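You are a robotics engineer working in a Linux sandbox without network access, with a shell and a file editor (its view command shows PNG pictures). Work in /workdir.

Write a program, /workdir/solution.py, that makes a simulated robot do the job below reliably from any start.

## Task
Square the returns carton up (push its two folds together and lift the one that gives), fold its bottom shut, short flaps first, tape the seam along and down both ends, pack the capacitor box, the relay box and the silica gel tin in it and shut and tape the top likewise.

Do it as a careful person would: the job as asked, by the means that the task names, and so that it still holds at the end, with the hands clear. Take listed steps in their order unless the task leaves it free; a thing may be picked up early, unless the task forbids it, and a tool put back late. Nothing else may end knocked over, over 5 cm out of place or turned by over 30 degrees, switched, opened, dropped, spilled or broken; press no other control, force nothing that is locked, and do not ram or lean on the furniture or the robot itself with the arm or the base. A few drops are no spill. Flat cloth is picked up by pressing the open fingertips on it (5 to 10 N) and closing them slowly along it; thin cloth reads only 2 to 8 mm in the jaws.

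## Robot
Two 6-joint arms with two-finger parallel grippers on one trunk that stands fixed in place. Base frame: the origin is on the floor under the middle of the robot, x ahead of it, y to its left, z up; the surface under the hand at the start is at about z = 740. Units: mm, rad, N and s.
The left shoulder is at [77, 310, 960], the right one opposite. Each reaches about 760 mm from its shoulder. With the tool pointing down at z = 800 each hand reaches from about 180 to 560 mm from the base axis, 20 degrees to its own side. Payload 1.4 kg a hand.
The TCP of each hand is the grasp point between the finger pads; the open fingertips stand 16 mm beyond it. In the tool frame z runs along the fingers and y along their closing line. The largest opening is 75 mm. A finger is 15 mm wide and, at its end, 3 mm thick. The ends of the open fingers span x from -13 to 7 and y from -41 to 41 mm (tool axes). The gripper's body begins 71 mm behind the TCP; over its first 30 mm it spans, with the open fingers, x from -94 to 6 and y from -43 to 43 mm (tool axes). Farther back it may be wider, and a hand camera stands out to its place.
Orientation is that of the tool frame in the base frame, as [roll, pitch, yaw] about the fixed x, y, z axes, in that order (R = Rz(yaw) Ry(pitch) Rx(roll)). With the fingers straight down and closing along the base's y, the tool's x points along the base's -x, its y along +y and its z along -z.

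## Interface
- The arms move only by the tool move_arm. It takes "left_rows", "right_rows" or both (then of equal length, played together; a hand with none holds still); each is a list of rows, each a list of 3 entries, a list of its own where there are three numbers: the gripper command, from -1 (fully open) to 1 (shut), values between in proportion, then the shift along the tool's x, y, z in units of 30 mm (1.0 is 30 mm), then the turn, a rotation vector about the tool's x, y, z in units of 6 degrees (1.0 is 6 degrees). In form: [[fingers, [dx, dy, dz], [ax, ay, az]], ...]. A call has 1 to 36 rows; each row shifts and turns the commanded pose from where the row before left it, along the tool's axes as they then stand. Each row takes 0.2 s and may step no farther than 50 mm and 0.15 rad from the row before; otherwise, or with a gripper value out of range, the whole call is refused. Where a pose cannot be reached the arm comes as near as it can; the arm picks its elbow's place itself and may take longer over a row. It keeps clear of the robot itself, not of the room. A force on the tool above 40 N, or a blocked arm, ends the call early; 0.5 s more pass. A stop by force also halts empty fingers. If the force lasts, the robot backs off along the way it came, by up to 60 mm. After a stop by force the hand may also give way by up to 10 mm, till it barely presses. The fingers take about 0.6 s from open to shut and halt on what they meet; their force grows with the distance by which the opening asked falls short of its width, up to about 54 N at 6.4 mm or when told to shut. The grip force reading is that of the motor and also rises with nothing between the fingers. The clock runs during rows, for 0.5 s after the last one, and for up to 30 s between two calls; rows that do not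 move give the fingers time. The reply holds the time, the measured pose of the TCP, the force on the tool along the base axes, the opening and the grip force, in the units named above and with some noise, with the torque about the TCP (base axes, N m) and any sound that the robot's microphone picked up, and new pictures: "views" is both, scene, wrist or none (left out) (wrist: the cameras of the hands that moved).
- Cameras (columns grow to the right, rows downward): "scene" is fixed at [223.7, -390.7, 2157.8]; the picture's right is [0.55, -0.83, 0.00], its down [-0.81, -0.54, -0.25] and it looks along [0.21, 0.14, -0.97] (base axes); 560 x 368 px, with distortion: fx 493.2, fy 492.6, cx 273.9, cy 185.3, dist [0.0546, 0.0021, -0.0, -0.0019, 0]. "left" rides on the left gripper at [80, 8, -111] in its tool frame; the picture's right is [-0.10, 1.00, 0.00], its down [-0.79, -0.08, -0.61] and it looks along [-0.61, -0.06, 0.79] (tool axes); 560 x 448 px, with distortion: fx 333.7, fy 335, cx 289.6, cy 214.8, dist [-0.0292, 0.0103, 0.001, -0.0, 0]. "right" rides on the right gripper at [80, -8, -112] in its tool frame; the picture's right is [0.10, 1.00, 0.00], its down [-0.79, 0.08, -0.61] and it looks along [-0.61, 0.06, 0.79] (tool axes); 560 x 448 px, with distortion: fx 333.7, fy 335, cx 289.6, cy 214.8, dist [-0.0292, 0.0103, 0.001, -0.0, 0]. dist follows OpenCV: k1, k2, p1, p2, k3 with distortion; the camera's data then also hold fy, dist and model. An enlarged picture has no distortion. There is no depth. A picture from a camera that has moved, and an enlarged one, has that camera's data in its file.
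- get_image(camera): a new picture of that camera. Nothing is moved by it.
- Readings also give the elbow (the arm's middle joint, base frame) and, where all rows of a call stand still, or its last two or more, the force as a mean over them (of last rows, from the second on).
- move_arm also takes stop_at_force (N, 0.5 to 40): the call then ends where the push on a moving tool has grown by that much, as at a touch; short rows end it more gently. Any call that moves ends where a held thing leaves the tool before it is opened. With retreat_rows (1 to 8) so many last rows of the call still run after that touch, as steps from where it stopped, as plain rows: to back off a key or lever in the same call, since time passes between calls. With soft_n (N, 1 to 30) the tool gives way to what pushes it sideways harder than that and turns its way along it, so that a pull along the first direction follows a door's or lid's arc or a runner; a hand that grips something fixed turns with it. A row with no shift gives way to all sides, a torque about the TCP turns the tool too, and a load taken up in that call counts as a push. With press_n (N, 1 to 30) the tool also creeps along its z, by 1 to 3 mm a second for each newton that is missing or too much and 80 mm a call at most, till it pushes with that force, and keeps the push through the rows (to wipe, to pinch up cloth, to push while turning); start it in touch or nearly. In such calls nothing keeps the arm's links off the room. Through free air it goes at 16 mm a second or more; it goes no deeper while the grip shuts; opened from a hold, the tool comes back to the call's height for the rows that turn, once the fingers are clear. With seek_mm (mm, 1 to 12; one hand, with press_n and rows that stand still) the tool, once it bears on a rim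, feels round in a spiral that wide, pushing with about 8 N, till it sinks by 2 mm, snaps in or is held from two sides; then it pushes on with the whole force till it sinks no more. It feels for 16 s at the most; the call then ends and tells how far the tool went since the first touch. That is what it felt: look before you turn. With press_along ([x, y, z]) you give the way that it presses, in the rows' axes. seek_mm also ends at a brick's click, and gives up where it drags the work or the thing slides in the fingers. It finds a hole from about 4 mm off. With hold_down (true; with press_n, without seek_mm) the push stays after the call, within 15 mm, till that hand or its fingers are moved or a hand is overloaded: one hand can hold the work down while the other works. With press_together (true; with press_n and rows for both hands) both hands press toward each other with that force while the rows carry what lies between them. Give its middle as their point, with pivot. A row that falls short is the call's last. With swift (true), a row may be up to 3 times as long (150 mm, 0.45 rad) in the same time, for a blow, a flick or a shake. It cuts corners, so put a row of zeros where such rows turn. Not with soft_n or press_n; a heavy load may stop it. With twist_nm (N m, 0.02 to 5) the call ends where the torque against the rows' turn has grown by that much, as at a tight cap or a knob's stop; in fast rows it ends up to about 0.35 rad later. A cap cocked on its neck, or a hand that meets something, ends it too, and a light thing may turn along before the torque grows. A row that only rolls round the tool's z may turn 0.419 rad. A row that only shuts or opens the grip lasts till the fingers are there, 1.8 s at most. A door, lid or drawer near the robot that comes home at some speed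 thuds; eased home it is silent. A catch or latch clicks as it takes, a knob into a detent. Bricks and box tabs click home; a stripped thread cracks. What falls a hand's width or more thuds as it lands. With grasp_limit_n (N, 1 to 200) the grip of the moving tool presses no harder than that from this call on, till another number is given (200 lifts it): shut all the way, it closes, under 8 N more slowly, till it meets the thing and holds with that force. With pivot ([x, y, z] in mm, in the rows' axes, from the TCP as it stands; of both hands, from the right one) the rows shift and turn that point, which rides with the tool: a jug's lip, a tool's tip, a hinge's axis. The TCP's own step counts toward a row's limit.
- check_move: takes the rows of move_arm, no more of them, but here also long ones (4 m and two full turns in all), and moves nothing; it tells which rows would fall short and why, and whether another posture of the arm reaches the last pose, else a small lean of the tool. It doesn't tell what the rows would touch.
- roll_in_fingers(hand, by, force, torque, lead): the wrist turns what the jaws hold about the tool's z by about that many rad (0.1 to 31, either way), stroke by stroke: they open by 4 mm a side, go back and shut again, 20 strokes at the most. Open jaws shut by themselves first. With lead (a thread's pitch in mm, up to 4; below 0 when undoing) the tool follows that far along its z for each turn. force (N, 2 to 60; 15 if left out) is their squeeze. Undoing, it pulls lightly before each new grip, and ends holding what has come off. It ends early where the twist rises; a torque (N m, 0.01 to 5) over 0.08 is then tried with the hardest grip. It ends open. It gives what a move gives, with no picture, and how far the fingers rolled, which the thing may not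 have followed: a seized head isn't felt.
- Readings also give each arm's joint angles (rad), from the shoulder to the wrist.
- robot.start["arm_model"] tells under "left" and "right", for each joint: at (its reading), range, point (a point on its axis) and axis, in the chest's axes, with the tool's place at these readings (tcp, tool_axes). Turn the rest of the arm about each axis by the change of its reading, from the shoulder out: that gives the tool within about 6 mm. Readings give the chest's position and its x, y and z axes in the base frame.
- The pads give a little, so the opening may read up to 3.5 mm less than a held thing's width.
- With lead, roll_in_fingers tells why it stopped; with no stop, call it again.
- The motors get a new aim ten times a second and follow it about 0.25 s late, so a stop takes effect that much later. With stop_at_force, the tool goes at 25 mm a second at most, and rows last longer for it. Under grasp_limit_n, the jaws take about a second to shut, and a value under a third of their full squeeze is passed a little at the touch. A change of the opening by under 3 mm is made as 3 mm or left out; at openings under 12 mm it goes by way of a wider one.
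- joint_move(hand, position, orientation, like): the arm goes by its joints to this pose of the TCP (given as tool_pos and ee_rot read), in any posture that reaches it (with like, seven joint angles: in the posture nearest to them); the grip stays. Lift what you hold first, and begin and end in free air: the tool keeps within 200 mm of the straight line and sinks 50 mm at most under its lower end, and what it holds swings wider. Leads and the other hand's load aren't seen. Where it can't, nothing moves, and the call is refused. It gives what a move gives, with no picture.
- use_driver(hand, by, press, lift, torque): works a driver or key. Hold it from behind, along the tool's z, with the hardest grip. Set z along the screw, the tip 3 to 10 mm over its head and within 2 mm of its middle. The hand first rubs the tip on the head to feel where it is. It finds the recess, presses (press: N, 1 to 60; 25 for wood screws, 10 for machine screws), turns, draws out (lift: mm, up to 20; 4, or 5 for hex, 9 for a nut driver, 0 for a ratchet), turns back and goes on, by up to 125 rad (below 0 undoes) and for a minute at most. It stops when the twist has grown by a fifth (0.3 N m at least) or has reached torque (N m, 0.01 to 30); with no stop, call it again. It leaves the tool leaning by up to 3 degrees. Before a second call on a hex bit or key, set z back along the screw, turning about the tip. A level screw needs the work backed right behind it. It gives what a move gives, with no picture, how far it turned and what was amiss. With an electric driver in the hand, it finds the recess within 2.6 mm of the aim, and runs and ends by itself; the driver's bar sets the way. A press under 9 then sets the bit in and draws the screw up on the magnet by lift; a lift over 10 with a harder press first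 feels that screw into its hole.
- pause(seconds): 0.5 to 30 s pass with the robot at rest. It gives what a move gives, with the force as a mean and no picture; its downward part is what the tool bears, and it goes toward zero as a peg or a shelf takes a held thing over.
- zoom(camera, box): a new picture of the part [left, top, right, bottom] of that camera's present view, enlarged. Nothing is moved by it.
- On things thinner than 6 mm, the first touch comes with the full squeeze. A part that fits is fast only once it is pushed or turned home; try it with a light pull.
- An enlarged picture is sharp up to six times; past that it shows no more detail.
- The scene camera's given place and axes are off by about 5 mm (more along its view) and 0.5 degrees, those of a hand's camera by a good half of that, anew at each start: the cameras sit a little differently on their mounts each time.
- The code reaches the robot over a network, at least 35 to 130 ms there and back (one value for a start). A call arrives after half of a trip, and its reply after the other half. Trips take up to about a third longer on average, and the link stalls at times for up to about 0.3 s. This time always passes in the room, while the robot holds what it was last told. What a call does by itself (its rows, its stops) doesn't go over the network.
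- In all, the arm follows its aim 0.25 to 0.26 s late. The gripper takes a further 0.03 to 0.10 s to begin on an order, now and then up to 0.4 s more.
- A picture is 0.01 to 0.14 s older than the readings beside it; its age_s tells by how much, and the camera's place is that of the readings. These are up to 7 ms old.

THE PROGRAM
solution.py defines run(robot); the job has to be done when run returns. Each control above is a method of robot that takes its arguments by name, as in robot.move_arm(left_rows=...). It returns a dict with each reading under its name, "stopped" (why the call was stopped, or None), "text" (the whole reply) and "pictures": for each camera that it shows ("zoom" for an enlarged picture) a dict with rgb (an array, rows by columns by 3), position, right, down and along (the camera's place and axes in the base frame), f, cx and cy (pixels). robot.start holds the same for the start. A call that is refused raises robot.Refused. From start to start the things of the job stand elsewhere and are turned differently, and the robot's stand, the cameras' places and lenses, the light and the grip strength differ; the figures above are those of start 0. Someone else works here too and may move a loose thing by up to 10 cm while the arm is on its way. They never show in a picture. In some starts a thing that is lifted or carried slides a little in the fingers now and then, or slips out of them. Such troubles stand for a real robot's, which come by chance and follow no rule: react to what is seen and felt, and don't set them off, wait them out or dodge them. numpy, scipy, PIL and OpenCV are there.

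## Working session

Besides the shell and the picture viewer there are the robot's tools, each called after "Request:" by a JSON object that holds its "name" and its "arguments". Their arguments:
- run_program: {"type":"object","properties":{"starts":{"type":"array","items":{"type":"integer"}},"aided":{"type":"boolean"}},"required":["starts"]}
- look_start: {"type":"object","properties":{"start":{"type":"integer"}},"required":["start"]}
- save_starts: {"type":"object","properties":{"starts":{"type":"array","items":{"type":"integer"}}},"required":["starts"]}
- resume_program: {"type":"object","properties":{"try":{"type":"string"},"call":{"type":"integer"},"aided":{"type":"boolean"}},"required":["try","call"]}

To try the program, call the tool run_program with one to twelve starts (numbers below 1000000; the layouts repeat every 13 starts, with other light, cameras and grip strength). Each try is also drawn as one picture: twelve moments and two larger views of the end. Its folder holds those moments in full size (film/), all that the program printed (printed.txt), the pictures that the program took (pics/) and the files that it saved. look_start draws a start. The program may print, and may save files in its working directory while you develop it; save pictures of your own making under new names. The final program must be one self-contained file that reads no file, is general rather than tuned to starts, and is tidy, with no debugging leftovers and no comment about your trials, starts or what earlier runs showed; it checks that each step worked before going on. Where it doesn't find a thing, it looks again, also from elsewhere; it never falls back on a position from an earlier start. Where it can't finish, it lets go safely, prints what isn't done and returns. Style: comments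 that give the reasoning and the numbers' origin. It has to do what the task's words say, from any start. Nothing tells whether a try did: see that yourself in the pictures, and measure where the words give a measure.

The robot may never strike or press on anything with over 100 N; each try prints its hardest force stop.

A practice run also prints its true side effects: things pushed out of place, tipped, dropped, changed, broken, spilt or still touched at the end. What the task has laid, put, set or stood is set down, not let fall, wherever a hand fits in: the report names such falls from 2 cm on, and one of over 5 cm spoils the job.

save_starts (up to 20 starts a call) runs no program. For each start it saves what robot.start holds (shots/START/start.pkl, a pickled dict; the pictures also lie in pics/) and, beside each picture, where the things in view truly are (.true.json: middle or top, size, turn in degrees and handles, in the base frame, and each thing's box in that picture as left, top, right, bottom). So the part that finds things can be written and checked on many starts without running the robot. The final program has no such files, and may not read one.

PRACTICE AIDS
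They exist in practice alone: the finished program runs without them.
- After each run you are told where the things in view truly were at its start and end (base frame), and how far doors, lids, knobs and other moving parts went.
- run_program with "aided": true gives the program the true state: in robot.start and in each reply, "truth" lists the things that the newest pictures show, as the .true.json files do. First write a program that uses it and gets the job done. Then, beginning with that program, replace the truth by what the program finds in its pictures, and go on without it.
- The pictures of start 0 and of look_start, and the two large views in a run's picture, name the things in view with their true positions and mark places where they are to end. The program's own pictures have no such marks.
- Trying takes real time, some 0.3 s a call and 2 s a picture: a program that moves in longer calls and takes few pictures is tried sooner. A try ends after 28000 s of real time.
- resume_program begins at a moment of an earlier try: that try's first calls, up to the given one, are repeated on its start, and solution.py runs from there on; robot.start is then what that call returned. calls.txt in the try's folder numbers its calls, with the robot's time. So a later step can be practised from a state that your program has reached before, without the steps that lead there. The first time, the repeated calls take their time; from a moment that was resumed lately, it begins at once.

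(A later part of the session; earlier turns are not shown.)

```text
truly, at the start (base frame, mm): returns carton middle [491.0, -7.0, 742.0], turned -85.0 degrees; capacitor box middle [599.0, 328.0, 769.0], turned -21.0 degrees; returns carton inside top [446.0, -10.0, 828.0], turned -85.0 degrees; relay box middle [494.0, 263.0, 766.0], turned -79.0 degrees; silica gel tin middle [611.0, 191.0, 769.0], turned -178.0 degrees; returns carton front bottom flap middle [397.0, -15.0, 742.0], turned to 0.0 degrees (shut 90.0, open 0.0); returns carton left bottom flap middle [398.0, 21.0, 749.0], turned to 0.0 degrees (shut 90.0, open 0.0); returns carton back bottom flap middle [412.0, -184.0, 752.0], turned to 0.0 degrees (shut 90.0, open 0.0); returns carton left wall middle [488.0, 28.0, 749.0], turned to 2.0 degrees (shut 90.0, open 0.0); returns carton back wall middle [505.0, -176.0, 752.0], turned to 178.0 degrees (shut 90.0, open 0.0); returns carton left top flap middle [578.0, 36.0, 749.0], turned to 0.0 degrees (shut 90.0, open 0.0); returns carton front top flap middle [584.0, 1.0, 742.0], turned to 0.0 degrees (shut 90.0, open 0.0); returns carton back top flap middle [599.0, -168.0, 752.0], turned to 0.0 degrees (shut 90.0, open 0.0); returns board middle [492.0, 263.0, 744.0], turned -79.0 degrees
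truly, at the end (base frame, mm): returns carton middle [526.0, -116.0, 792.0], turned -51.0 degrees; red tape gun middle [485.0, -466.0, 769.0], turned -11.0 degrees; returns carton right top flap middle [509.0, -233.0, 839.0], turned to 90.0 degrees (shut 90.0, open 0.0); returns carton back top flap middle [426.0, -200.0, 843.0], turned to 90.2 degrees (shut 90.0, open 0.0); returns carton right wall middle [536.0, -267.0, 792.0], turned to 89.1 degrees (shut 90.0, open 0.0); returns carton back wall middle [393.0, -227.0, 792.0], turned to 90.9 degrees (shut 90.0, open 0.0); returns board middle [492.0, 263.0, 744.0], turned -79.0 degrees; returns carton front top flap middle [493.0, -144.0, 843.0], turned to 90.3 degrees (shut 90.0, open 0.0); returns carton back bottom flap middle [426.0, -200.0, 742.0], turned to 90.0 degrees (shut 90.0, open 0.0); returns carton left top flap middle [411.0, -110.0, 839.0], turned to 90.0 degrees (shut 90.0, open 0.0); returns carton left wall middle [383.0, -77.0, 792.0], turned to 89.1 degrees (shut 90.0, open 0.0); returns carton front bottom flap middle [493.0, -144.0, 742.0], turned to 90.0 degrees (shut 90.0, open 0.0); returns carton left bottom flap middle [411.0, -110.0, 745.0], turned to 89.7 degrees (shut 90.0, open 0.0)
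truly, parts that move: returns carton front bottom flap turns from 90 (shut) to 0 (open) degrees: 0 at the start, -25.7 to 90.3 on the way, 90 at the end; returns carton left bottom flap turns from 90 (shut) to 0 (open) degrees: 0 at the start, -18.6 to 123.9 on the way, 89.7 at the end; returns carton back bottom flap turns from 90 (shut) to 0 (open) degrees: 0 at the start, -10.8 to 90.3 on the way, 90 at the end; returns carton left wall turns from 90 (shut) to 0 (open) degrees: 2 at the start, 2 to 130.5 on the way, 89.1 at the end; returns carton back wall turns from 90 (shut) to 0 (open) degrees: 178 at the start, 49.5 to 178 on the way, 90.9 at the end; returns carton left top flap turns from 90 (shut) to 0 (open) degrees: 0 at the start, 0 to 112.7 on the way, 90 at the end; returns carton front top flap turns from 90 (shut) to 0 (open) degrees: 0 at the start, -15.3 to 90.3 on the way, 90.3 at the end; returns carton back top flap turns from 90 (shut) to 0 (open) degrees: 0 at the start, -18.2 to 90.3 on the way, 90.2 at the end
Trying to pack the silica gel tin: the silica gel tin is not where it was.
The carton is packed and taped.

start 176: the program ran to its end; ended at 1385 s after 520 calls; force stops 0; side effects: none; picture: runs/132_start176/film.png
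truly, at the start (base frame, mm): returns carton middle [315.0, -110.0, 742.0], turned -92.0 degrees; capacitor box middle [507.0, 168.0, 769.0], turned -67.0 degrees; returns carton inside top [271.0, -108.0, 828.0], turned -92.0 degrees; relay box middle [387.0, 141.0, 766.0], turned -81.0 degrees; silica gel tin middle [274.0, 119.0, 771.0], turned 143.0 degrees; returns board middle [385.0, 141.0, 744.0], turned -81.0 degrees; returns carton back wall middle [309.0, -279.0, 752.0], turned to 178.0 degrees (shut 90.0, open 0.0); returns carton back top flap middle [403.0, -283.0, 752.0], turned to 0.0 degrees (shut 90.0, open 0.0); returns carton front top flap middle [409.0, -113.0, 742.0], turned to 0.0 degrees (shut 90.0, open 0.0); returns carton left wall middle [317.0, -74.0, 749.0], turned to 2.0 degrees (shut 90.0, open 0.0); returns carton left top flap middle [406.0, -78.0, 749.0], turned to 0.0 degrees (shut 90.0, open 0.0); returns carton back bottom flap middle [215.0, -276.0, 752.0], turned to 0.0 degrees (shut 90.0, open 0.0); returns carton front bottom flap middle [222.0, -106.0, 742.0], turned to 0.0 degrees (shut 90.0, open 0.0); returns carton left bottom flap middle [227.0, -71.0, 749.0], turned to 0.0 degrees (shut 90.0, open 0.0); leaflet middle [775.0, -238.0, 873.0], turned -101.0 degrees
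truly, at the end (base frame, mm): returns carton middle [531.0, -115.0, 792.0], turned -52.0 degrees; returns carton left wall middle [388.0, -73.0, 792.0], turned to 88.9 degrees (shut 90.0, open 0.0); returns carton left top flap middle [415.0, -107.0, 839.0], turned to 90.0 degrees (shut 90.0, open 0.0); returns board middle [385.0, 141.0, 744.0], turned -81.0 degrees; returns carton left bottom flap middle [415.0, -107.0, 745.0], turned to 89.7 degrees (shut 90.0, open 0.0); returns carton front top flap middle [496.0, -142.0, 843.0], turned to 90.3 degrees (shut 90.0, open 0.0); returns carton back top flap middle [429.0, -197.0, 843.0], turned to 90.2 degrees (shut 90.0, open 0.0); returns carton front bottom flap middle [496.0, -142.0, 742.0], turned to 90.0 degrees (shut 90.0, open 0.0); returns carton back bottom flap middle [429.0, -197.0, 742.0], turned to 90.0 degrees (shut 90.0, open 0.0); returns carton back wall middle [395.0, -224.0, 792.0], turned to 91.1 degrees (shut 90.0, open 0.0); red tape gun middle [365.0, -612.0, 769.0], turned -8.0 degrees; returns carton right top flap middle [510.0, -232.0, 839.0], turned to 90.0 degrees (shut 90.0, open 0.0); returns carton right wall middle [537.0, -266.0, 792.0], turned to 88.9 degrees (shut 90.0, open 0.0)
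truly, parts that move: returns carton back wall turns from 90 (shut) to 0 (open) degrees: 178 at the start, 50.2 to 178 on the way, 91.1 at the end; returns carton back top flap turns from 90 (shut) to 0 (open) degrees: 0 at the start, -19.1 to 90.3 on the way, 90.2 at the end; returns carton front top flap turns from 90 (shut) to 0 (open) degrees: 0 at the start, -26.5 to 90.3 on the way, 90.3 at the end; returns carton left wall turns from 90 (shut) to 0 (open) degrees: 2 at the start, 2 to 129.8 on the way, 88.9 at the end; returns carton left top flap turns from 90 (shut) to 0 (open) degrees: 0 at the start, 0 to 113.9 on the way, 90 at the end; returns carton back bottom flap turns from 90 (shut) to 0 (open) degrees: 0 at the start, -10.4 to 90.3 on the way, 90 at the end; returns carton front bottom flap turns from 90 (shut) to 0 (open) degrees: 0 at the start, -28.2 to 90.3 on the way, 90 at the end; returns carton left bottom flap turns from 90 (shut) to 0 (open) degrees: 0 at the start, -17.7 to 122.6 on the way, 89.7 at the end
The carton is packed and taped.

start 177: the program ran to its end; ended at 1564 s after 604 calls; force stops 0; side effects: none; picture: runs/132_start177/film.png
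truly, at the start (base frame, mm): returns carton middle [435.0, -225.0, 742.0], turned -92.0 degrees; capacitor box middle [573.0, 7.0, 769.0], turned 3.0 degrees; returns carton inside top [390.0, -223.0, 828.0], turned -92.0 degrees; relay box middle [480.0, 104.0, 766.0], turned -108.0 degrees; silica gel tin middle [401.0, 76.0, 771.0], turned 65.0 degrees; returns carton left bottom flap middle [346.0, -186.0, 749.0], turned to 0.0 degrees (shut 90.0, open 0.0); returns carton front bottom flap middle [341.0, -221.0, 742.0], turned to 0.0 degrees (shut 90.0, open 0.0); returns carton left wall middle [436.0, -189.0, 749.0], turned to 2.0 degrees (shut 90.0, open 0.0); returns carton back bottom flap middle [335.0, -391.0, 752.0], turned to 0.0 degrees (shut 90.0, open 0.0); returns carton back wall middle [428.0, -394.0, 752.0], turned to 178.0 degrees (shut 90.0, open 0.0); returns carton left top flap middle [526.0, -193.0, 749.0], turned to 0.0 degrees (shut 90.0, open 0.0); returns carton front top flap middle [528.0, -228.0, 742.0], turned to 0.0 degrees (shut 90.0, open 0.0); returns carton back top flap middle [522.0, -398.0, 752.0], turned to 0.0 degrees (shut 90.0, open 0.0); returns board middle [478.0, 105.0, 744.0], turned -108.0 degrees
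truly, at the end (base frame, mm): returns carton middle [525.0, -127.0, 792.0], turned -49.0 degrees; returns carton left wall middle [380.0, -92.0, 792.0], turned to 89.4 degrees (shut 90.0, open 0.0); returns carton left top flap middle [409.0, -125.0, 839.0], turned to 90.0 degrees (shut 90.0, open 0.0); returns carton left bottom flap middle [409.0, -125.0, 745.0], turned to 89.7 degrees (shut 90.0, open 0.0); returns carton back top flap middle [427.0, -213.0, 843.0], turned to 90.2 degrees (shut 90.0, open 0.0); returns carton front top flap middle [493.0, -155.0, 843.0], turned to 90.3 degrees (shut 90.0, open 0.0); returns board middle [478.0, 105.0, 744.0], turned -108.0 degrees; returns carton back wall middle [395.0, -242.0, 792.0], turned to 90.6 degrees (shut 90.0, open 0.0); red tape gun middle [468.0, -656.0, 769.0], turned 7.0 degrees; returns carton back bottom flap middle [427.0, -213.0, 742.0], turned to 90.0 degrees (shut 90.0, open 0.0); returns carton front bottom flap middle [493.0, -155.0, 742.0], turned to 90.0 degrees (shut 90.0, open 0.0); returns carton right top flap middle [511.0, -244.0, 839.0], turned to 90.0 degrees (shut 90.0, open 0.0); returns carton right wall middle [540.0, -277.0, 792.0], turned to 89.4 degrees (shut 90.0, open 0.0)
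truly, parts that move: returns carton left bottom flap turns from 90 (shut) to 0 (open) degrees: 0 at the start, -18.7 to 121.2 on the way, 89.7 at the end; returns carton front bottom flap turns from 90 (shut) to 0 (open) degrees: 0 at the start, -26.3 to 90.3 on the way, 90 at the end; returns carton left wall turns from 90 (shut) to 0 (open) degrees: 2 at the start, 2 to 129.9 on the way, 89.4 at the end; returns carton back bottom flap turns from 90 (shut) to 0 (open) degrees: 0 at the start, -10.6 to 90.3 on the way, 90 at the end; returns carton back wall turns from 90 (shut) to 0 (open) degrees: 178 at the start, 50.1 to 178 on the way, 90.6 at the end; returns carton left top flap turns from 90 (shut) to 0 (open) degrees: 0 at the start, 0 to 108.1 on the way, 90 at the end; returns carton front top flap turns from 90 (shut) to 0 (open) degrees: 0 at the start, -18 to 90.3 on the way, 90.3 at the end; returns carton back top flap turns from 90 (shut) to 0 (open) degrees: 0 at the start, -18.1 to 90.3 on the way, 90.2 at the end
Trying to tape the bottom: the tape does not cover the seam and both ends.
Trying to pack the capacitor box: a finger came down on the capacitor box.
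The carton is packed and taped.

start 178: the program ran to its end; ended at 1304 s after 619 calls; force stops 0; side effects: none; picture: runs/132_start178/film.png
truly, at the start (base frame, mm): returns carton middle [453.0, -290.0, 742.0], turned -6.0 degrees; capacitor box middle [602.0, 11.0, 768.0], turned -33.0 degrees; returns carton inside top [449.0, -335.0, 828.0], turned -6.0 degrees; relay box middle [466.0, 74.0, 766.0], turned -95.0 degrees; silica gel tin middle [348.0, 63.0, 771.0], turned 110.0 degrees; returns carton left wall middle [418.0, -287.0, 749.0], turned to 2.0 degrees (shut 90.0, open 0.0); returns carton left bottom flap middle [409.0, -376.0, 749.0], turned to 0.0 degrees (shut 90.0, open 0.0); returns carton left top flap middle [427.0, -197.0, 749.0], turned to 0.0 degrees (shut 90.0, open 0.0); returns carton front bottom flap middle [444.0, -384.0, 742.0], turned to 0.0 degrees (shut 90.0, open 0.0); returns carton front top flap middle [462.0, -197.0, 742.0], turned to 0.0 degrees (shut 90.0, open 0.0); returns board middle [464.0, 74.0, 744.0], turned -95.0 degrees; returns carton back wall middle [622.0, -307.0, 752.0], turned to 178.0 degrees (shut 90.0, open 0.0); returns carton back bottom flap middle [613.0, -400.0, 752.0], turned to 0.0 degrees (shut 90.0, open 0.0); returns carton back top flap middle [631.0, -214.0, 752.0], turned to 0.0 degrees (shut 90.0, open 0.0)
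truly, at the end (base frame, mm): returns carton middle [410.0, -251.0, 876.0], turned -38.0 degrees; capacitor box middle [602.0, 11.0, 768.0], turned -33.0 degrees; returns carton inside top [463.0, -182.0, 921.0], turned -38.0 degrees; relay box middle [466.0, 74.0, 766.0], turned -95.0 degrees; silica gel tin middle [348.0, 63.0, 771.0], turned 110.0 degrees; returns carton front bottom flap middle [437.0, -217.0, 927.0], turned to 90.2 degrees (shut 90.0, open 0.0); returns carton front top flap middle [410.0, -250.0, 783.0], turned to 0.3 degrees (shut 90.0, open 0.0); returns carton left bottom flap middle [403.0, -137.0, 923.0], turned to 90.0 degrees (shut 90.0, open 0.0); returns carton right bottom flap middle [529.0, -232.0, 923.0], turned to 90.0 degrees (shut 90.0, open 0.0); returns carton left wall middle [370.0, -109.0, 876.0], turned to 87.8 degrees (shut 90.0, open 0.0); returns carton back bottom flap middle [495.0, -152.0, 927.0], turned to 90.3 degrees (shut 90.0, open 0.0); returns carton right wall middle [562.0, -259.0, 876.0], turned to 87.8 degrees (shut 90.0, open 0.0); returns board middle [464.0, 74.0, 744.0], turned -95.0 degrees; returns carton left top flap middle [370.0, -109.0, 787.0], turned to 0.2 degrees (shut 90.0, open 0.0); returns carton back wall middle [522.0, -118.0, 876.0], turned to 92.2 degrees (shut 90.0, open 0.0); returns carton back top flap middle [521.0, -119.0, 783.0], turned to 1.3 degrees (shut 90.0, open 0.0)
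truly, parts that move: returns carton left wall turns from 90 (shut) to 0 (open) degrees: 2 at the start, 2 to 131.3 on the way, 87.8 at the end; returns carton left bottom flap turns from 90 (shut) to 0 (open) degrees: 0 at the start, -19.5 to 121.8 on the way, 90 at the end; returns carton left top flap turns from 90 (shut) to 0 (open) degrees: 0 at the start, 0 to 0.4 on the way, 0.2 at the end; returns carton front bottom flap turns from 90 (shut) to 0 (open) degrees: 0 at the start, -27.6 to 90.3 on the way, 90.2 at the end; returns carton front top flap turns from 90 (shut) to 0 (open) degrees: 0 at the start, -3.2 to 5.9 on the way, 0.3 at the end; returns carton back wall turns from 90 (shut) to 0 (open) degrees: 178 at the start, 48.7 to 178 on the way, 92.2 at the end; returns carton back bottom flap turns from 90 (shut) to 0 (open) degrees: 0 at the start, -10.5 to 90.3 on the way, 90.3 at the end; returns carton back top flap turns from 90 (shut) to 0 (open) degrees: 0 at the start, -0.7 to 5.3 on the way, 1.3 at the end
Trying to tape the bottom: an arm was stopped on its way.
Trying to tape the bottom: the tape gun is not to be found.
Trying to tape the bottom: the tape gun is not to be found.
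Trying to tape the bottom: the tape gun is not to be found.
Trying to tape the bottom: the tape gun is not to be found.
Trying to tape the bottom: the tape gun is not to be found.
Trying to tape the bottom: the tape gun is not to be found.
Not done: tape the bottom, turn it over, pack the capacitor box, pack the relay box, pack the silica gel tin, fold the top's short flaps, fold the top's far flap, fold the top's near flap, tape the top, put the tape gun back.

start 179: the program ran to its end; ended at 820 s after 335 calls; force stops 0; side effects: none; picture: runs/132_start179/film.png
truly, at the start (base frame, mm): returns carton middle [425.0, -95.0, 742.0], turned -68.0 degrees; capacitor box middle [579.0, 131.0, 769.0], turned 138.0 degrees; returns carton inside top [383.0, -112.0, 828.0], turned -68.0 degrees; relay box middle [448.0, 200.0, 766.0], turned -92.0 degrees; silica gel tin middle [369.0, 128.0, 771.0], turned -112.0 degrees; returns carton front bottom flap middle [337.0, -130.0, 742.0], turned to 0.0 degrees (shut 90.0, open 0.0); returns carton left bottom flap middle [328.0, -96.0, 749.0], turned to 0.0 degrees (shut 90.0, open 0.0); returns carton back bottom flap middle [400.0, -288.0, 752.0], turned to 0.0 degrees (shut 90.0, open 0.0); returns carton left wall middle [412.0, -63.0, 749.0], turned to 2.0 degrees (shut 90.0, open 0.0); returns carton back wall middle [487.0, -253.0, 752.0], turned to 178.0 degrees (shut 90.0, open 0.0); returns board middle [446.0, 200.0, 744.0], turned -92.0 degrees; returns carton front top flap middle [512.0, -61.0, 742.0], turned to 0.0 degrees (shut 90.0, open 0.0); returns carton left top flap middle [495.0, -30.0, 749.0], turned to 0.0 degrees (shut 90.0, open 0.0); returns carton back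 top flap middle [574.0, -219.0, 752.0], turned to 0.0 degrees (shut 90.0, open 0.0); red tape gun middle [499.0, -525.0, 769.0], turned -14.0 degrees
truly, at the end (base frame, mm): returns carton middle [374.0, -224.0, 876.0], turned -52.0 degrees; capacitor box middle [579.0, 131.0, 769.0], turned 138.0 degrees; returns carton inside top [442.0, -170.0, 921.0], turned -52.0 degrees; relay box middle [448.0, 200.0, 766.0], turned -92.0 degrees; silica gel tin middle [369.0, 128.0, 771.0], turned -112.0 degrees; red tape gun middle [423.0, -529.0, 769.0], turned 50.0 degrees; returns carton front bottom flap middle [368.0, -229.0, 969.0], turned to -11.2 degrees (shut 90.0, open 0.0); returns carton right bottom flap middle [494.0, -234.0, 924.0], turned to 88.8 degrees (shut 90.0, open 0.0); returns board middle [446.0, 200.0, 744.0], turned -92.0 degrees; returns carton right wall middle [520.0, -268.0, 876.0], turned to 88.0 degrees (shut 90.0, open 0.0); returns carton left wall middle [369.0, -77.0, 876.0], turned to 88.0 degrees (shut 90.0, open 0.0); returns carton left bottom flap middle [395.0, -111.0, 926.0], turned to 86.1 degrees (shut 90.0, open 0.0); returns carton front top flap middle [374.0, -224.0, 783.0], turned to 0.1 degrees (shut 90.0, open 0.0); returns carton back bottom flap middle [487.0, -142.0, 953.0], turned to 52.6 degrees (shut 90.0, open 0.0); returns carton left top flap middle [369.0, -77.0, 787.0], turned to -0.0 degrees (shut 90.0, open 0.0); returns carton back wall middle [514.0, -121.0, 876.0], turned to 92.0 degrees (shut 90.0, open 0.0)
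truly, parts that move: returns carton front bottom flap turns from 90 (shut) to 0 (open) degrees: 0 at the start, -27 to 0.1 on the way, -11.2 at the end; returns carton left bottom flap turns from 90 (shut) to 0 (open) degrees: 0 at the start, -18.8 to 124.5 on the way, 86.1 at the end; returns carton back bottom flap turns from 90 (shut) to 0 (open) degrees: 0 at the start, -10.6 to 90.3 on the way, 52.6 at the end; returns carton left wall turns from 90 (shut) to 0 (open) degrees: 2 at the start, 2 to 129.5 on the way, 88 at the end; returns carton back wall turns from 90 (shut) to 0 (open) degrees: 178 at the start, 50.5 to 178 on the way, 92 at the end; returns carton front top flap turns from 90 (shut) to 0 (open) degrees: 0 at the start, -1.7 to 7 on the way, 0.1 at the end; returns carton left top flap turns from 90 (shut) to 0 (open) degrees: 0 at the start, 0 to 0 on the way, -0 at the end; returns carton back top flap turns from 90 (shut) to 0 (open) degrees: 0 at the start, 0 to 4.2 on the way, 1.9 at the end
Trying to fold the bottom's near flap: the carton has been moved.
Trying to tape the bottom: the carton has been moved.
Trying to tape the bottom: the flaps do not go flat.
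Trying to tape the bottom: the flaps do not go flat.
Trying to tape the bottom: the flaps do not go flat.
Trying to tape the bottom: the flaps do not go flat.
Trying to tape the bottom: the flaps do not go flat.
Trying to tape the bottom: the flaps do not go flat.
Not done: tape the bottom, turn it over, pack the capacitor box, pack the relay box, pack the silica gel tin, fold the top's short flaps, fold the top's far flap, fold the top's near flap, tape the top, put the tape gun back.

start 180: the program ran to its end; ended at 1395 s after 527 calls; force stops 0; side effects: none; picture: runs/132_start180/film.png
truly, at the start (base frame, mm): returns carton middle [520.0, -140.0, 742.0], turned -90.0 degrees; capacitor box middle [646.0, 77.0, 769.0], turned -45.0 degrees; returns carton inside top [475.0, -140.0, 828.0], turned -90.0 degrees; relay box middle [532.0, 140.0, 766.0], turned -90.0 degrees; silica gel tin middle [417.0, 123.0, 771.0], turned 75.0 degrees; returns carton front bottom flap middle [426.0, -140.0, 742.0], turned to 0.0 degrees (shut 90.0, open 0.0); returns carton left bottom flap middle [430.0, -105.0, 749.0], turned to 0.0 degrees (shut 90.0, open 0.0); returns carton back bottom flap middle [426.0, -310.0, 752.0], turned to 0.0 degrees (shut 90.0, open 0.0); returns carton left wall middle [520.0, -105.0, 749.0], turned to 2.0 degrees (shut 90.0, open 0.0); returns carton back wall middle [520.0, -310.0, 752.0], turned to 178.0 degrees (shut 90.0, open 0.0); returns carton front top flap middle [614.0, -140.0, 742.0], turned to 0.0 degrees (shut 90.0, open 0.0); returns carton left top flap middle [610.0, -105.0, 749.0], turned to 0.0 degrees (shut 90.0, open 0.0); returns carton back top flap middle [614.0, -310.0, 752.0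], turned to 0.0 degrees (shut 90.0, open 0.0); returns board middle [530.0, 140.0, 744.0], turned -90.0 degrees
truly, at the end (base frame, mm): returns carton middle [523.0, -121.0, 792.0], turned -50.0 degrees; returns carton left top flap middle [407.0, -117.0, 839.0], turned to 90.0 degrees (shut 90.0, open 0.0); returns carton left wall middle [379.0, -84.0, 792.0], turned to 88.7 degrees (shut 90.0, open 0.0); returns carton left bottom flap middle [407.0, -117.0, 745.0], turned to 89.7 degrees (shut 90.0, open 0.0); returns carton back top flap middle [424.0, -207.0, 843.0], turned to 90.2 degrees (shut 90.0, open 0.0); returns carton front top flap middle [489.0, -149.0, 843.0], turned to 90.3 degrees (shut 90.0, open 0.0); red tape gun middle [534.0, -584.0, 769.0], turned -1.0 degrees; returns carton back wall middle [391.0, -235.0, 792.0], turned to 91.3 degrees (shut 90.0, open 0.0); returns carton back bottom flap middle [424.0, -207.0, 742.0], turned to 90.0 degrees (shut 90.0, open 0.0); returns carton front bottom flap middle [489.0, -149.0, 742.0], turned to 90.0 degrees (shut 90.0, open 0.0); returns carton right top flap middle [506.0, -239.0, 839.0], turned to 90.0 degrees (shut 90.0, open 0.0); returns board middle [530.0, 140.0, 744.0], turned -90.0 degrees; returns carton right wall middle [535.0, -272.0, 792.0], turned to 88.7 degrees (shut 90.0, open 0.0)
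truly, parts that move: returns carton front bottom flap turns from 90 (shut) to 0 (open) degrees: 0 at the start, -25.7 to 90.3 on the way, 90 at the end; returns carton left bottom flap turns from 90 (shut) to 0 (open) degrees: 0 at the start, -18.9 to 123.6 on the way, 89.7 at the end; returns carton back bottom flap turns from 90 (shut) to 0 (open) degrees: 0 at the start, -9.8 to 90.3 on the way, 90 at the end; returns carton left wall turns from 90 (shut) to 0 (open) degrees: 2 at the start, 2 to 128 on the way, 88.7 at the end; returns carton back wall turns from 90 (shut) to 0 (open) degrees: 178 at the start, 52 to 178 on the way, 91.3 at the end; returns carton front top flap turns from 90 (shut) to 0 (open) degrees: 0 at the start, -13.9 to 90.3 on the way, 90.3 at the end; returns carton left top flap turns from 90 (shut) to 0 (open) degrees: 0 at the start, 0 to 114.4 on the way, 90 at the end; returns carton back top flap turns from 90 (shut) to 0 (open) degrees: 0 at the start, -18.5 to 90.3 on the way, 90.2 at the end
The carton is packed and taped.

start 181: the program ran to its end; ended at 1383 s after 548 calls; force stops 0; side effects: none; picture: runs/132_start181/film.png
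truly, at the start (base frame, mm): capacitor box middle [714.0, 235.0, 765.0], turned -141.0 degrees; returns carton inside top [435.0, -142.0, 828.0], turned -91.0 degrees; relay box middle [562.0, 145.0, 766.0], turned -66.0 degrees; silica gel tin middle [528.0, 26.0, 768.0], turned 131.0 degrees; returns carton left bottom flap middle [390.0, -106.0, 749.0], turned to 0.0 degrees (shut 90.0, open 0.0); returns carton front bottom flap middle [386.0, -141.0, 742.0], turned to 0.0 degrees (shut 90.0, open 0.0); returns carton left wall middle [480.0, -107.0, 749.0], turned to 2.0 degrees (shut 90.0, open 0.0); returns carton back bottom flap middle [384.0, -311.0, 752.0], turned to 0.0 degrees (shut 90.0, open 0.0); returns carton back wall middle [478.0, -312.0, 752.0], turned to 178.0 degrees (shut 90.0, open 0.0); returns carton left top flap middle [570.0, -108.0, 749.0], turned to 0.0 degrees (shut 90.0, open 0.0); returns carton front top flap middle [573.0, -143.0, 742.0], turned to 0.0 degrees (shut 90.0, open 0.0); returns carton back top flap middle [571.0, -313.0, 752.0], turned to 0.0 degrees (shut 90.0, open 0.0); returns board middle [560.0, 144.0, 744.0], turned -66.0 degrees
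truly, at the end (base frame, mm): returns carton middle [535.0, -114.0, 792.0], turned -49.0 degrees; returns carton left top flap middle [419.0, -112.0, 839.0], turned to 90.0 degrees (shut 90.0, open 0.0); returns carton left wall middle [390.0, -80.0, 792.0], turned to 88.8 degrees (shut 90.0, open 0.0); returns carton left bottom flap middle [419.0, -112.0, 745.0], turned to 89.7 degrees (shut 90.0, open 0.0); returns carton back top flap middle [439.0, -202.0, 843.0], turned to 90.2 degrees (shut 90.0, open 0.0); returns carton front top flap middle [502.0, -142.0, 843.0], turned to 90.3 degrees (shut 90.0, open 0.0); red tape gun middle [537.0, -577.0, 769.0], turned -4.0 degrees; returns carton back wall middle [406.0, -230.0, 792.0], turned to 91.2 degrees (shut 90.0, open 0.0); returns carton back bottom flap middle [439.0, -202.0, 742.0], turned to 90.0 degrees (shut 90.0, open 0.0); returns carton front bottom flap middle [502.0, -142.0, 742.0], turned to 90.0 degrees (shut 90.0, open 0.0); returns carton right top flap middle [521.0, -232.0, 839.0], turned to 90.0 degrees (shut 90.0, open 0.0); returns carton right wall middle [550.0, -264.0, 792.0], turned to 88.8 degrees (shut 90.0, open 0.0); returns board middle [560.0, 144.0, 744.0], turned -66.0 degrees
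truly, parts that move: returns carton left bottom flap turns from 90 (shut) to 0 (open) degrees: 0 at the start, -19.7 to 123.4 on the way, 89.7 at the end; returns carton front bottom flap turns from 90 (shut) to 0 (open) degrees: 0 at the start, -25.2 to 90.3 on the way, 90 at the end; returns carton left wall turns from 90 (shut) to 0 (open) degrees: 2 at the start, 2 to 131.1 on the way, 88.8 at the end; returns carton back bottom flap turns from 90 (shut) to 0 (open) degrees: 0 at the start, -10.6 to 90.3 on the way, 90 at the end; returns carton back wall turns from 90 (shut) to 0 (open) degrees: 178 at the start, 48.9 to 178 on the way, 91.2 at the end; returns carton left top flap turns from 90 (shut) to 0 (open) degrees: 0 at the start, 0 to 110.8 on the way, 90 at the end; returns carton front top flap turns from 90 (shut) to 0 (open) degrees: 0 at the start, -15.2 to 90.3 on the way, 90.3 at the end; returns carton back top flap turns from 90 (shut) to 0 (open) degrees: 0 at the start, -17.2 to 90.3 on the way, 90.2 at the end
Trying to pack the relay box: an arm was stopped on its way.
Trying to pack the silica gel tin: the silica gel tin is not where it was.
The carton is packed and taped.

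start 182: the program ran to its end; ended at 1357 s after 536 calls; force stops 0; side effects: none; picture: runs/132_start182/film.png
truly, at the start (base frame, mm): capacitor box middle [608.0, 157.0, 769.0], turned 88.0 degrees; returns carton inside top [480.0, -129.0, 828.0], turned -115.0 degrees; relay box middle [476.0, 171.0, 766.0], turned -70.0 degrees; silica gel tin middle [333.0, 102.0, 767.0], turned -41.0 degrees; returns carton back bottom flap middle [364.0, -262.0, 752.0], turned to 0.0 degrees (shut 90.0, open 0.0); returns carton front bottom flap middle [435.0, -108.0, 742.0], turned to 0.0 degrees (shut 90.0, open 0.0); returns carton left bottom flap middle [453.0, -78.0, 749.0], turned to 0.0 degrees (shut 90.0, open 0.0); returns carton back wall middle [449.0, -302.0, 752.0], turned to 178.0 degrees (shut 90.0, open 0.0); returns carton left wall middle [535.0, -116.0, 749.0], turned to 2.0 degrees (shut 90.0, open 0.0); returns board middle [474.0, 170.0, 744.0], turned -70.0 degrees
truly, at the end (base frame, mm): returns carton middle [519.0, -119.0, 792.0], turned -56.0 degrees; returns carton left wall middle [380.0, -67.0, 792.0], turned to 88.8 degrees (shut 90.0, open 0.0); returns carton left top flap middle [404.0, -102.0, 839.0], turned to 90.0 degrees (shut 90.0, open 0.0); returns carton left bottom flap middle [404.0, -102.0, 745.0], turned to 89.7 degrees (shut 90.0, open 0.0); returns board middle [474.0, 170.0, 744.0], turned -70.0 degrees; returns carton front top flap middle [483.0, -143.0, 843.0], turned to 90.3 degrees (shut 90.0, open 0.0); returns carton back top flap middle [412.0, -194.0, 843.0], turned to 90.2 degrees (shut 90.0, open 0.0); returns carton front bottom flap middle [483.0, -143.0, 742.0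], turned to 90.0 degrees (shut 90.0, open 0.0); returns carton back bottom flap middle [412.0, -194.0, 742.0], turned to 90.0 degrees (shut 90.0, open 0.0); returns carton back wall middle [376.0, -218.0, 792.0], turned to 91.2 degrees (shut 90.0, open 0.0); red tape gun middle [473.0, -601.0, 769.0], turned -4.0 degrees; returns carton right top flap middle [490.0, -234.0, 839.0], turned to 90.0 degrees (shut 90.0, open 0.0); returns carton right wall middle [515.0, -270.0, 792.0], turned to 88.8 degrees (shut 90.0, open 0.0)
truly, parts that move: returns carton back bottom flap turns from 90 (shut) to 0 (open) degrees: 0 at the start, -10.4 to 90.3 on the way, 90 at the end; returns carton front bottom flap turns from 90 (shut) to 0 (open) degrees: 0 at the start, -25 to 90.3 on the way, 90 at the end; returns carton left bottom flap turns from 90 (shut) to 0 (open) degrees: 0 at the start, -19.5 to 125.3 on the way, 89.7 at the end; returns carton back wall turns from 90 (shut) to 0 (open) degrees: 178 at the start, 52.4 to 178 on the way, 91.2 at the end; returns carton left wall turns from 90 (shut) to 0 (open) degrees: 2 at the start, 2 to 127.6 on the way, 88.8 at the end; returns carton left top flap turns from 90 (shut) to 0 (open) degrees: 0 at the start, 0 to 116.6 on the way, 90 at the end; returns carton front top flap turns from 90 (shut) to 0 (open) degrees: 0 at the start, -18.3 to 90.3 on the way, 90.3 at the end; returns carton back top flap turns from 90 (shut) to 0 (open) degrees: 0 at the start, -17.6 to 90.3 on the way, 90.2 at the end
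The carton is packed and taped.

start 183: the program ran to its end; ended at 1347 s after 535 calls; force stops 0; side effects: none; picture: runs/132_start183/film.png
truly, at the start (base frame, mm): returns carton middle [414.0, -127.0, 742.0], turned -115.0 degrees; capacitor box middle [470.0, 149.0, 769.0], turned 34.0 degrees; returns carton inside top [374.0, -108.0, 828.0], turned -115.0 degrees; relay box middle [350.0, 190.0, 766.0], turned -103.0 degrees; silica gel tin middle [309.0, 97.0, 768.0], turned 163.0 degrees; returns carton back wall middle [341.0, -281.0, 752.0], turned to 178.0 degrees (shut 90.0, open 0.0); returns carton front bottom flap middle [330.0, -87.0, 742.0], turned to 0.0 degrees (shut 90.0, open 0.0); returns carton back bottom flap middle [257.0, -240.0, 752.0], turned to 0.0 degrees (shut 90.0, open 0.0); returns carton left wall middle [429.0, -95.0, 749.0], turned to 2.0 degrees (shut 90.0, open 0.0); returns carton left bottom flap middle [348.0, -57.0, 749.0], turned to 0.0 degrees (shut 90.0, open 0.0); returns board middle [348.0, 191.0, 744.0], turned -103.0 degrees; returns carton front top flap middle [499.0, -168.0, 742.0], turned to 0.0 degrees (shut 90.0, open 0.0); returns carton back top flap middle [426.0, -321.0, 752.0], turned to 0.0 degrees (shut 90.0, open 0.0); returns carton left top flap middle [511.0, -134.0, 749.0], turned to 0.0 degrees (shut 90.0, open 0.0); red tape gun middle [379.0, -546.0, 769.0], turned -14.0 degrees
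truly, at the end (base frame, mm): returns carton middle [516.0, -114.0, 792.0], turned -53.0 degrees; returns carton left wall middle [373.0, -70.0, 792.0], turned to 89.5 degrees (shut 90.0, open 0.0); returns carton left top flap middle [400.0, -104.0, 839.0], turned to 89.9 degrees (shut 90.0, open 0.0); returns carton left bottom flap middle [400.0, -104.0, 745.0], turned to 89.7 degrees (shut 90.0, open 0.0); returns carton back top flap middle [413.0, -194.0, 843.0], turned to 90.2 degrees (shut 90.0, open 0.0); returns board middle [348.0, 191.0, 744.0], turned -103.0 degrees; returns carton front top flap middle [481.0, -140.0, 843.0], turned to 90.1 degrees (shut 90.0, open 0.0); red tape gun middle [380.0, -556.0, 769.0], turned -14.0 degrees; returns carton back wall middle [378.0, -220.0, 792.0], turned to 90.5 degrees (shut 90.0, open 0.0); returns carton back bottom flap middle [413.0, -194.0, 742.0], turned to 90.0 degrees (shut 90.0, open 0.0); returns carton front bottom flap middle [481.0, -140.0, 742.0], turned to 90.0 degrees (shut 90.0, open 0.0); returns carton right top flap middle [494.0, -229.0, 839.0], turned to 89.9 degrees (shut 90.0, open 0.0); returns carton right wall middle [521.0, -264.0, 792.0], turned to 89.5 degrees (shut 90.0, open 0.0)
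truly, parts that move: returns carton back wall turns from 90 (shut) to 0 (open) degrees: 178 at the start, 46.2 to 178 on the way, 90.5 at the end; returns carton front bottom flap turns from 90 (shut) to 0 (open) degrees: 0 at the start, -25.6 to 90.3 on the way, 90 at the end; returns carton back bottom flap turns from 90 (shut) to 0 (open) degrees: 0 at the start, -10.4 to 90.3 on the way, 90 at the end; returns carton left wall turns from 90 (shut) to 0 (open) degrees: 2 at the start, 2 to 133.8 on the way, 89.5 at the end; returns carton left bottom flap turns from 90 (shut) to 0 (open) degrees: 0 at the start, -19.3 to 118.2 on the way, 89.7 at the end; returns carton front top flap turns from 90 (shut) to 0 (open) degrees: 0 at the start, -18 to 90.3 on the way, 90.1 at the end; returns carton back top flap turns from 90 (shut) to 0 (open) degrees: 0 at the start, -18 to 90.3 on the way, 90.2 at the end; returns carton left top flap turns from 90 (shut) to 0 (open) degrees: 0 at the start, -0.1 to 109.3 on the way, 89.9 at the end
Trying to pack the relay box: the relay box is not where it was.
The carton is packed and taped.
```

```bash
cd /workdir; grep -n "zoom\|get_image" runs/132_start179/calls.txt | awk '{printf "%s@%s:%s ", $1,$2,substr($4,1,1)}' | sed 's/[0-9]*://' | fold -w 200 | head -12; ls runs/132_start179/pics | grep png | tr '\n' ' ' | fold -w 200; echo; ls runs/132_start178/pics | grep png | tr '\n' ' ' | fold -w 200
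```

```text
2@3.4:g 3:3@3.5:g 4:4@3.7:z 7:7@8.1:g 10:10@11.8:g 13:13@15.1:g 16:16@22.1:g 19:19@25.5:g 22:22@28.6:g 26:26@37.5:g 29:29@41.4:g 32:32@44.9:g 35:35@50.9:g 38:38@55.4:g 41:41@59.1:g 43:43@64.7:g 44:44@
64.8:z 45:45@68.0:g 46:46@69.0:z 47:47@70.0:z 48:48@70.2:z 50:50@73.1:g 52:52@96.0:z 69:69@125.0:z 71:71@129.7:z 89:89@178.2:z 91:91@186.5:z 98:98@206.4:z 101:101@219.8:z 110:110@254.3:z 111:111@254.9
:g 112:112@259.0:z 114:114@268.4:z 123:123@296.2:z 124:124@296.8:g 125:125@299.0:z 127:127@308.3:z 133:133@347.7:z 135:135@356.2:z 151:151@410.8:z 154:154@425.6:g 156:156@430.4:z 164:164@441.5:z 166:1
66@448.0:g 168:168@452.8:z 170:170@460.2:g 173:173@469.3:z 185:185@488.7:z 186:186@489.2:g 187:187@490.7:z 189:189@498.1:g 200:200@521.1:z 208:208@531.7:z 209:209@532.3:g 210:210@534.2:z 213:213@542.1
:g 215:215@546.6:z 225:225@571.8:z 226:226@572.5:g 227:227@574.4:z 230:230@580.1:g 232:232@592.6:z 241:241@609.2:z 242:242@609.7:g 243:243@611.2:z 245:245@615.7:z 255:255@640.7:z 256:256@641.4:g 257:2
57@643.4:z 260:260@652.1:g 262:262@657.0:z 272:272@681.2:z 273:273@682.0:g 274:274@684.0:z 277:277@689.6:g 279:279@694.9:z 289:289@719.6:z 290:290@720.2:g 291:291@721.9:z 294:294@727.2:g 296:296@734.8
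:z 305:305@749.3:z 306:306@749.7:g 307:307@751.2:z 309:309@755.7:z 320:320@781.0:z 321:321@781.6:g 322:322@783.3:z 324:324@789.9:g 326:326@795.3:z 000_left.png 000_right.png 000_scene.png 002_scene.png 003_scene.png 004_zoom.png 007_left.png 011_left.png 014_left.png 018_left.png 021_left.png 025_left.png 030_right.png 034_right.png 037_right.pn
g 041_right.png 045_right.png 048_right.png 051_scene.png 052_zoom.png 053_scene.png 054_zoom.png 055_zoom.png 056_zoom.png 059_right.png 062_zoom.png 083_zoom.png 085_zoom.png 109_zoom.png 112_zoom.p
ng 120_zoom.png 124_zoom.png 135_zoom.png 136_scene.png 137_zoom.png 139_zoom.png 150_zoom.png 151_scene.png 152_zoom.png 154_zoom.png 162_zoom.png 164_zoom.png 183_zoom.png 187_right.png 189_zoom.png
 197_zoom.png 200_right.png 202_zoom.png 204_right.png 207_zoom.png 220_zoom.png 221_scene.png 222_zoom.png 224_right.png 236_zoom.png 244_zoom.png 245_scene.png 246_zoom.png 249_right.png 251_zoom.pn
g 262_zoom.png 263_scene.png 264_zoom.png 267_right.png 269_zoom.png 279_zoom.png 280_scene.png 281_zoom.png 283_zoom.png 293_zoom.png 294_scene.png 295_zoom.png 298_right.png 300_zoom.png 311_zoom.pn
g 312_scene.png 313_zoom.png 316_right.png 318_zoom.png 329_zoom.png 330_scene.png 331_zoom.png 334_right.png 336_zoom.png 345_zoom.png 346_scene.png 347_zoom.png 349_zoom.png 360_zoom.png 361_scene.p
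ng 362_zoom.png 364_right.png 366_zoom.png 
000_left.png 000_right.png 000_scene.png 002_scene.png 003_scene.png 004_zoom.png 008_left.png 011_left.png 015_left.png 018_left.png 022_left.png 025_left.png 030_right.png 034_right.png 037_right.pn
g 041_right.png 044_right.png 048_right.png 051_scene.png 052_zoom.png 053_scene.png 054_zoom.png 055_zoom.png 056_zoom.png 058_right.png 061_zoom.png 086_zoom.png 089_zoom.png 111_zoom.png 114_zoom.p
ng 132_zoom.png 135_zoom.png 161_zoom.png 163_zoom.png 171_zoom.png 174_zoom.png 184_zoom.png 187_zoom.png 197_zoom.png 199_zoom.png 207_zoom.png 209_zoom.png 228_zoom.png 230_zoom.png 244_zoom.png 24
7_zoom.png 258_zoom.png 260_right.png 272_zoom.png 275_zoom.png 278_right.png 286_zoom.png 334_zoom.png 337_right.png 339_right.png 341_right.png 343_right.png 345_right.png 347_right.png 348_scene.pn
g 350_right.png 352_right.png 354_right.png 356_right.png 358_right.png 360_right.png 362_right.png 364_right.png 366_right.png 368_right.png 371_right.png 373_right.png 375_right.png 377_right.png 37
9_right.png 381_right.png 383_right.png 385_right.png 387_right.png 389_right.png 398_zoom.png 400_right.png 402_right.png 404_right.png 406_right.png 408_right.png 410_right.png 411_scene.png 413_rig
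ht.png 415_right.png 417_right.png 419_right.png 421_right.png 423_right.png 425_right.png 427_right.png 429_right.png 431_right.png 433_right.png 436_right.png 438_right.png 440_right.png 442_right.p
ng 444_right.png 446_right.png 448_right.png 456_zoom.png 458_right.png 461_right.png 463_right.png 465_right.png 467_right.png 468_scene.png 470_right.png 472_right.png 474_right.png 476_right.png 47
8_right.png 480_right.png 482_right.png 484_right.png 486_right.png 488_right.png 490_right.png 492_right.png 495_right.png 503_zoom.png 505_right.png 507_right.png 509_right.png 511_right.png 513_rig
ht.png 515_right.png 516_scene.png 518_right.png 520_right.png 522_right.png 524_right.png 526_right.png 528_right.png 530_right.png 532_right.png 534_right.png 536_right.png 538_right.png 540_right.p
ng 542_right.png 544_right.png 547_right.png 555_zoom.png 557_right.png 559_right.png 561_right.png 563_right.png 565_right.png 566_scene.png 568_right.png 570_right.png 572_right.png 574_right.png 57
6_right.png 578_right.png 580_right.png 582_right.png 584_right.png 586_right.png 588_right.png 590_right.png 592_right.png 594_right.png 596_right.png 599_right.png 601_right.png 603_right.png 605_ri
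ght.png 607_right.png 615_zoom.png 617_right.png 619_right.png 621_right.png 623_right.png 625_right.png 626_scene.png 628_right.png 630_right.png 632_right.png 634_right.png 636_right.png 638_right.p
ng 640_right.png 642_right.png 644_right.png 646_right.png 648_right.png 650_right.png 652_right.png 654_right.png 656_right.png 658_right.png 660_right.png 663_right.png 
```

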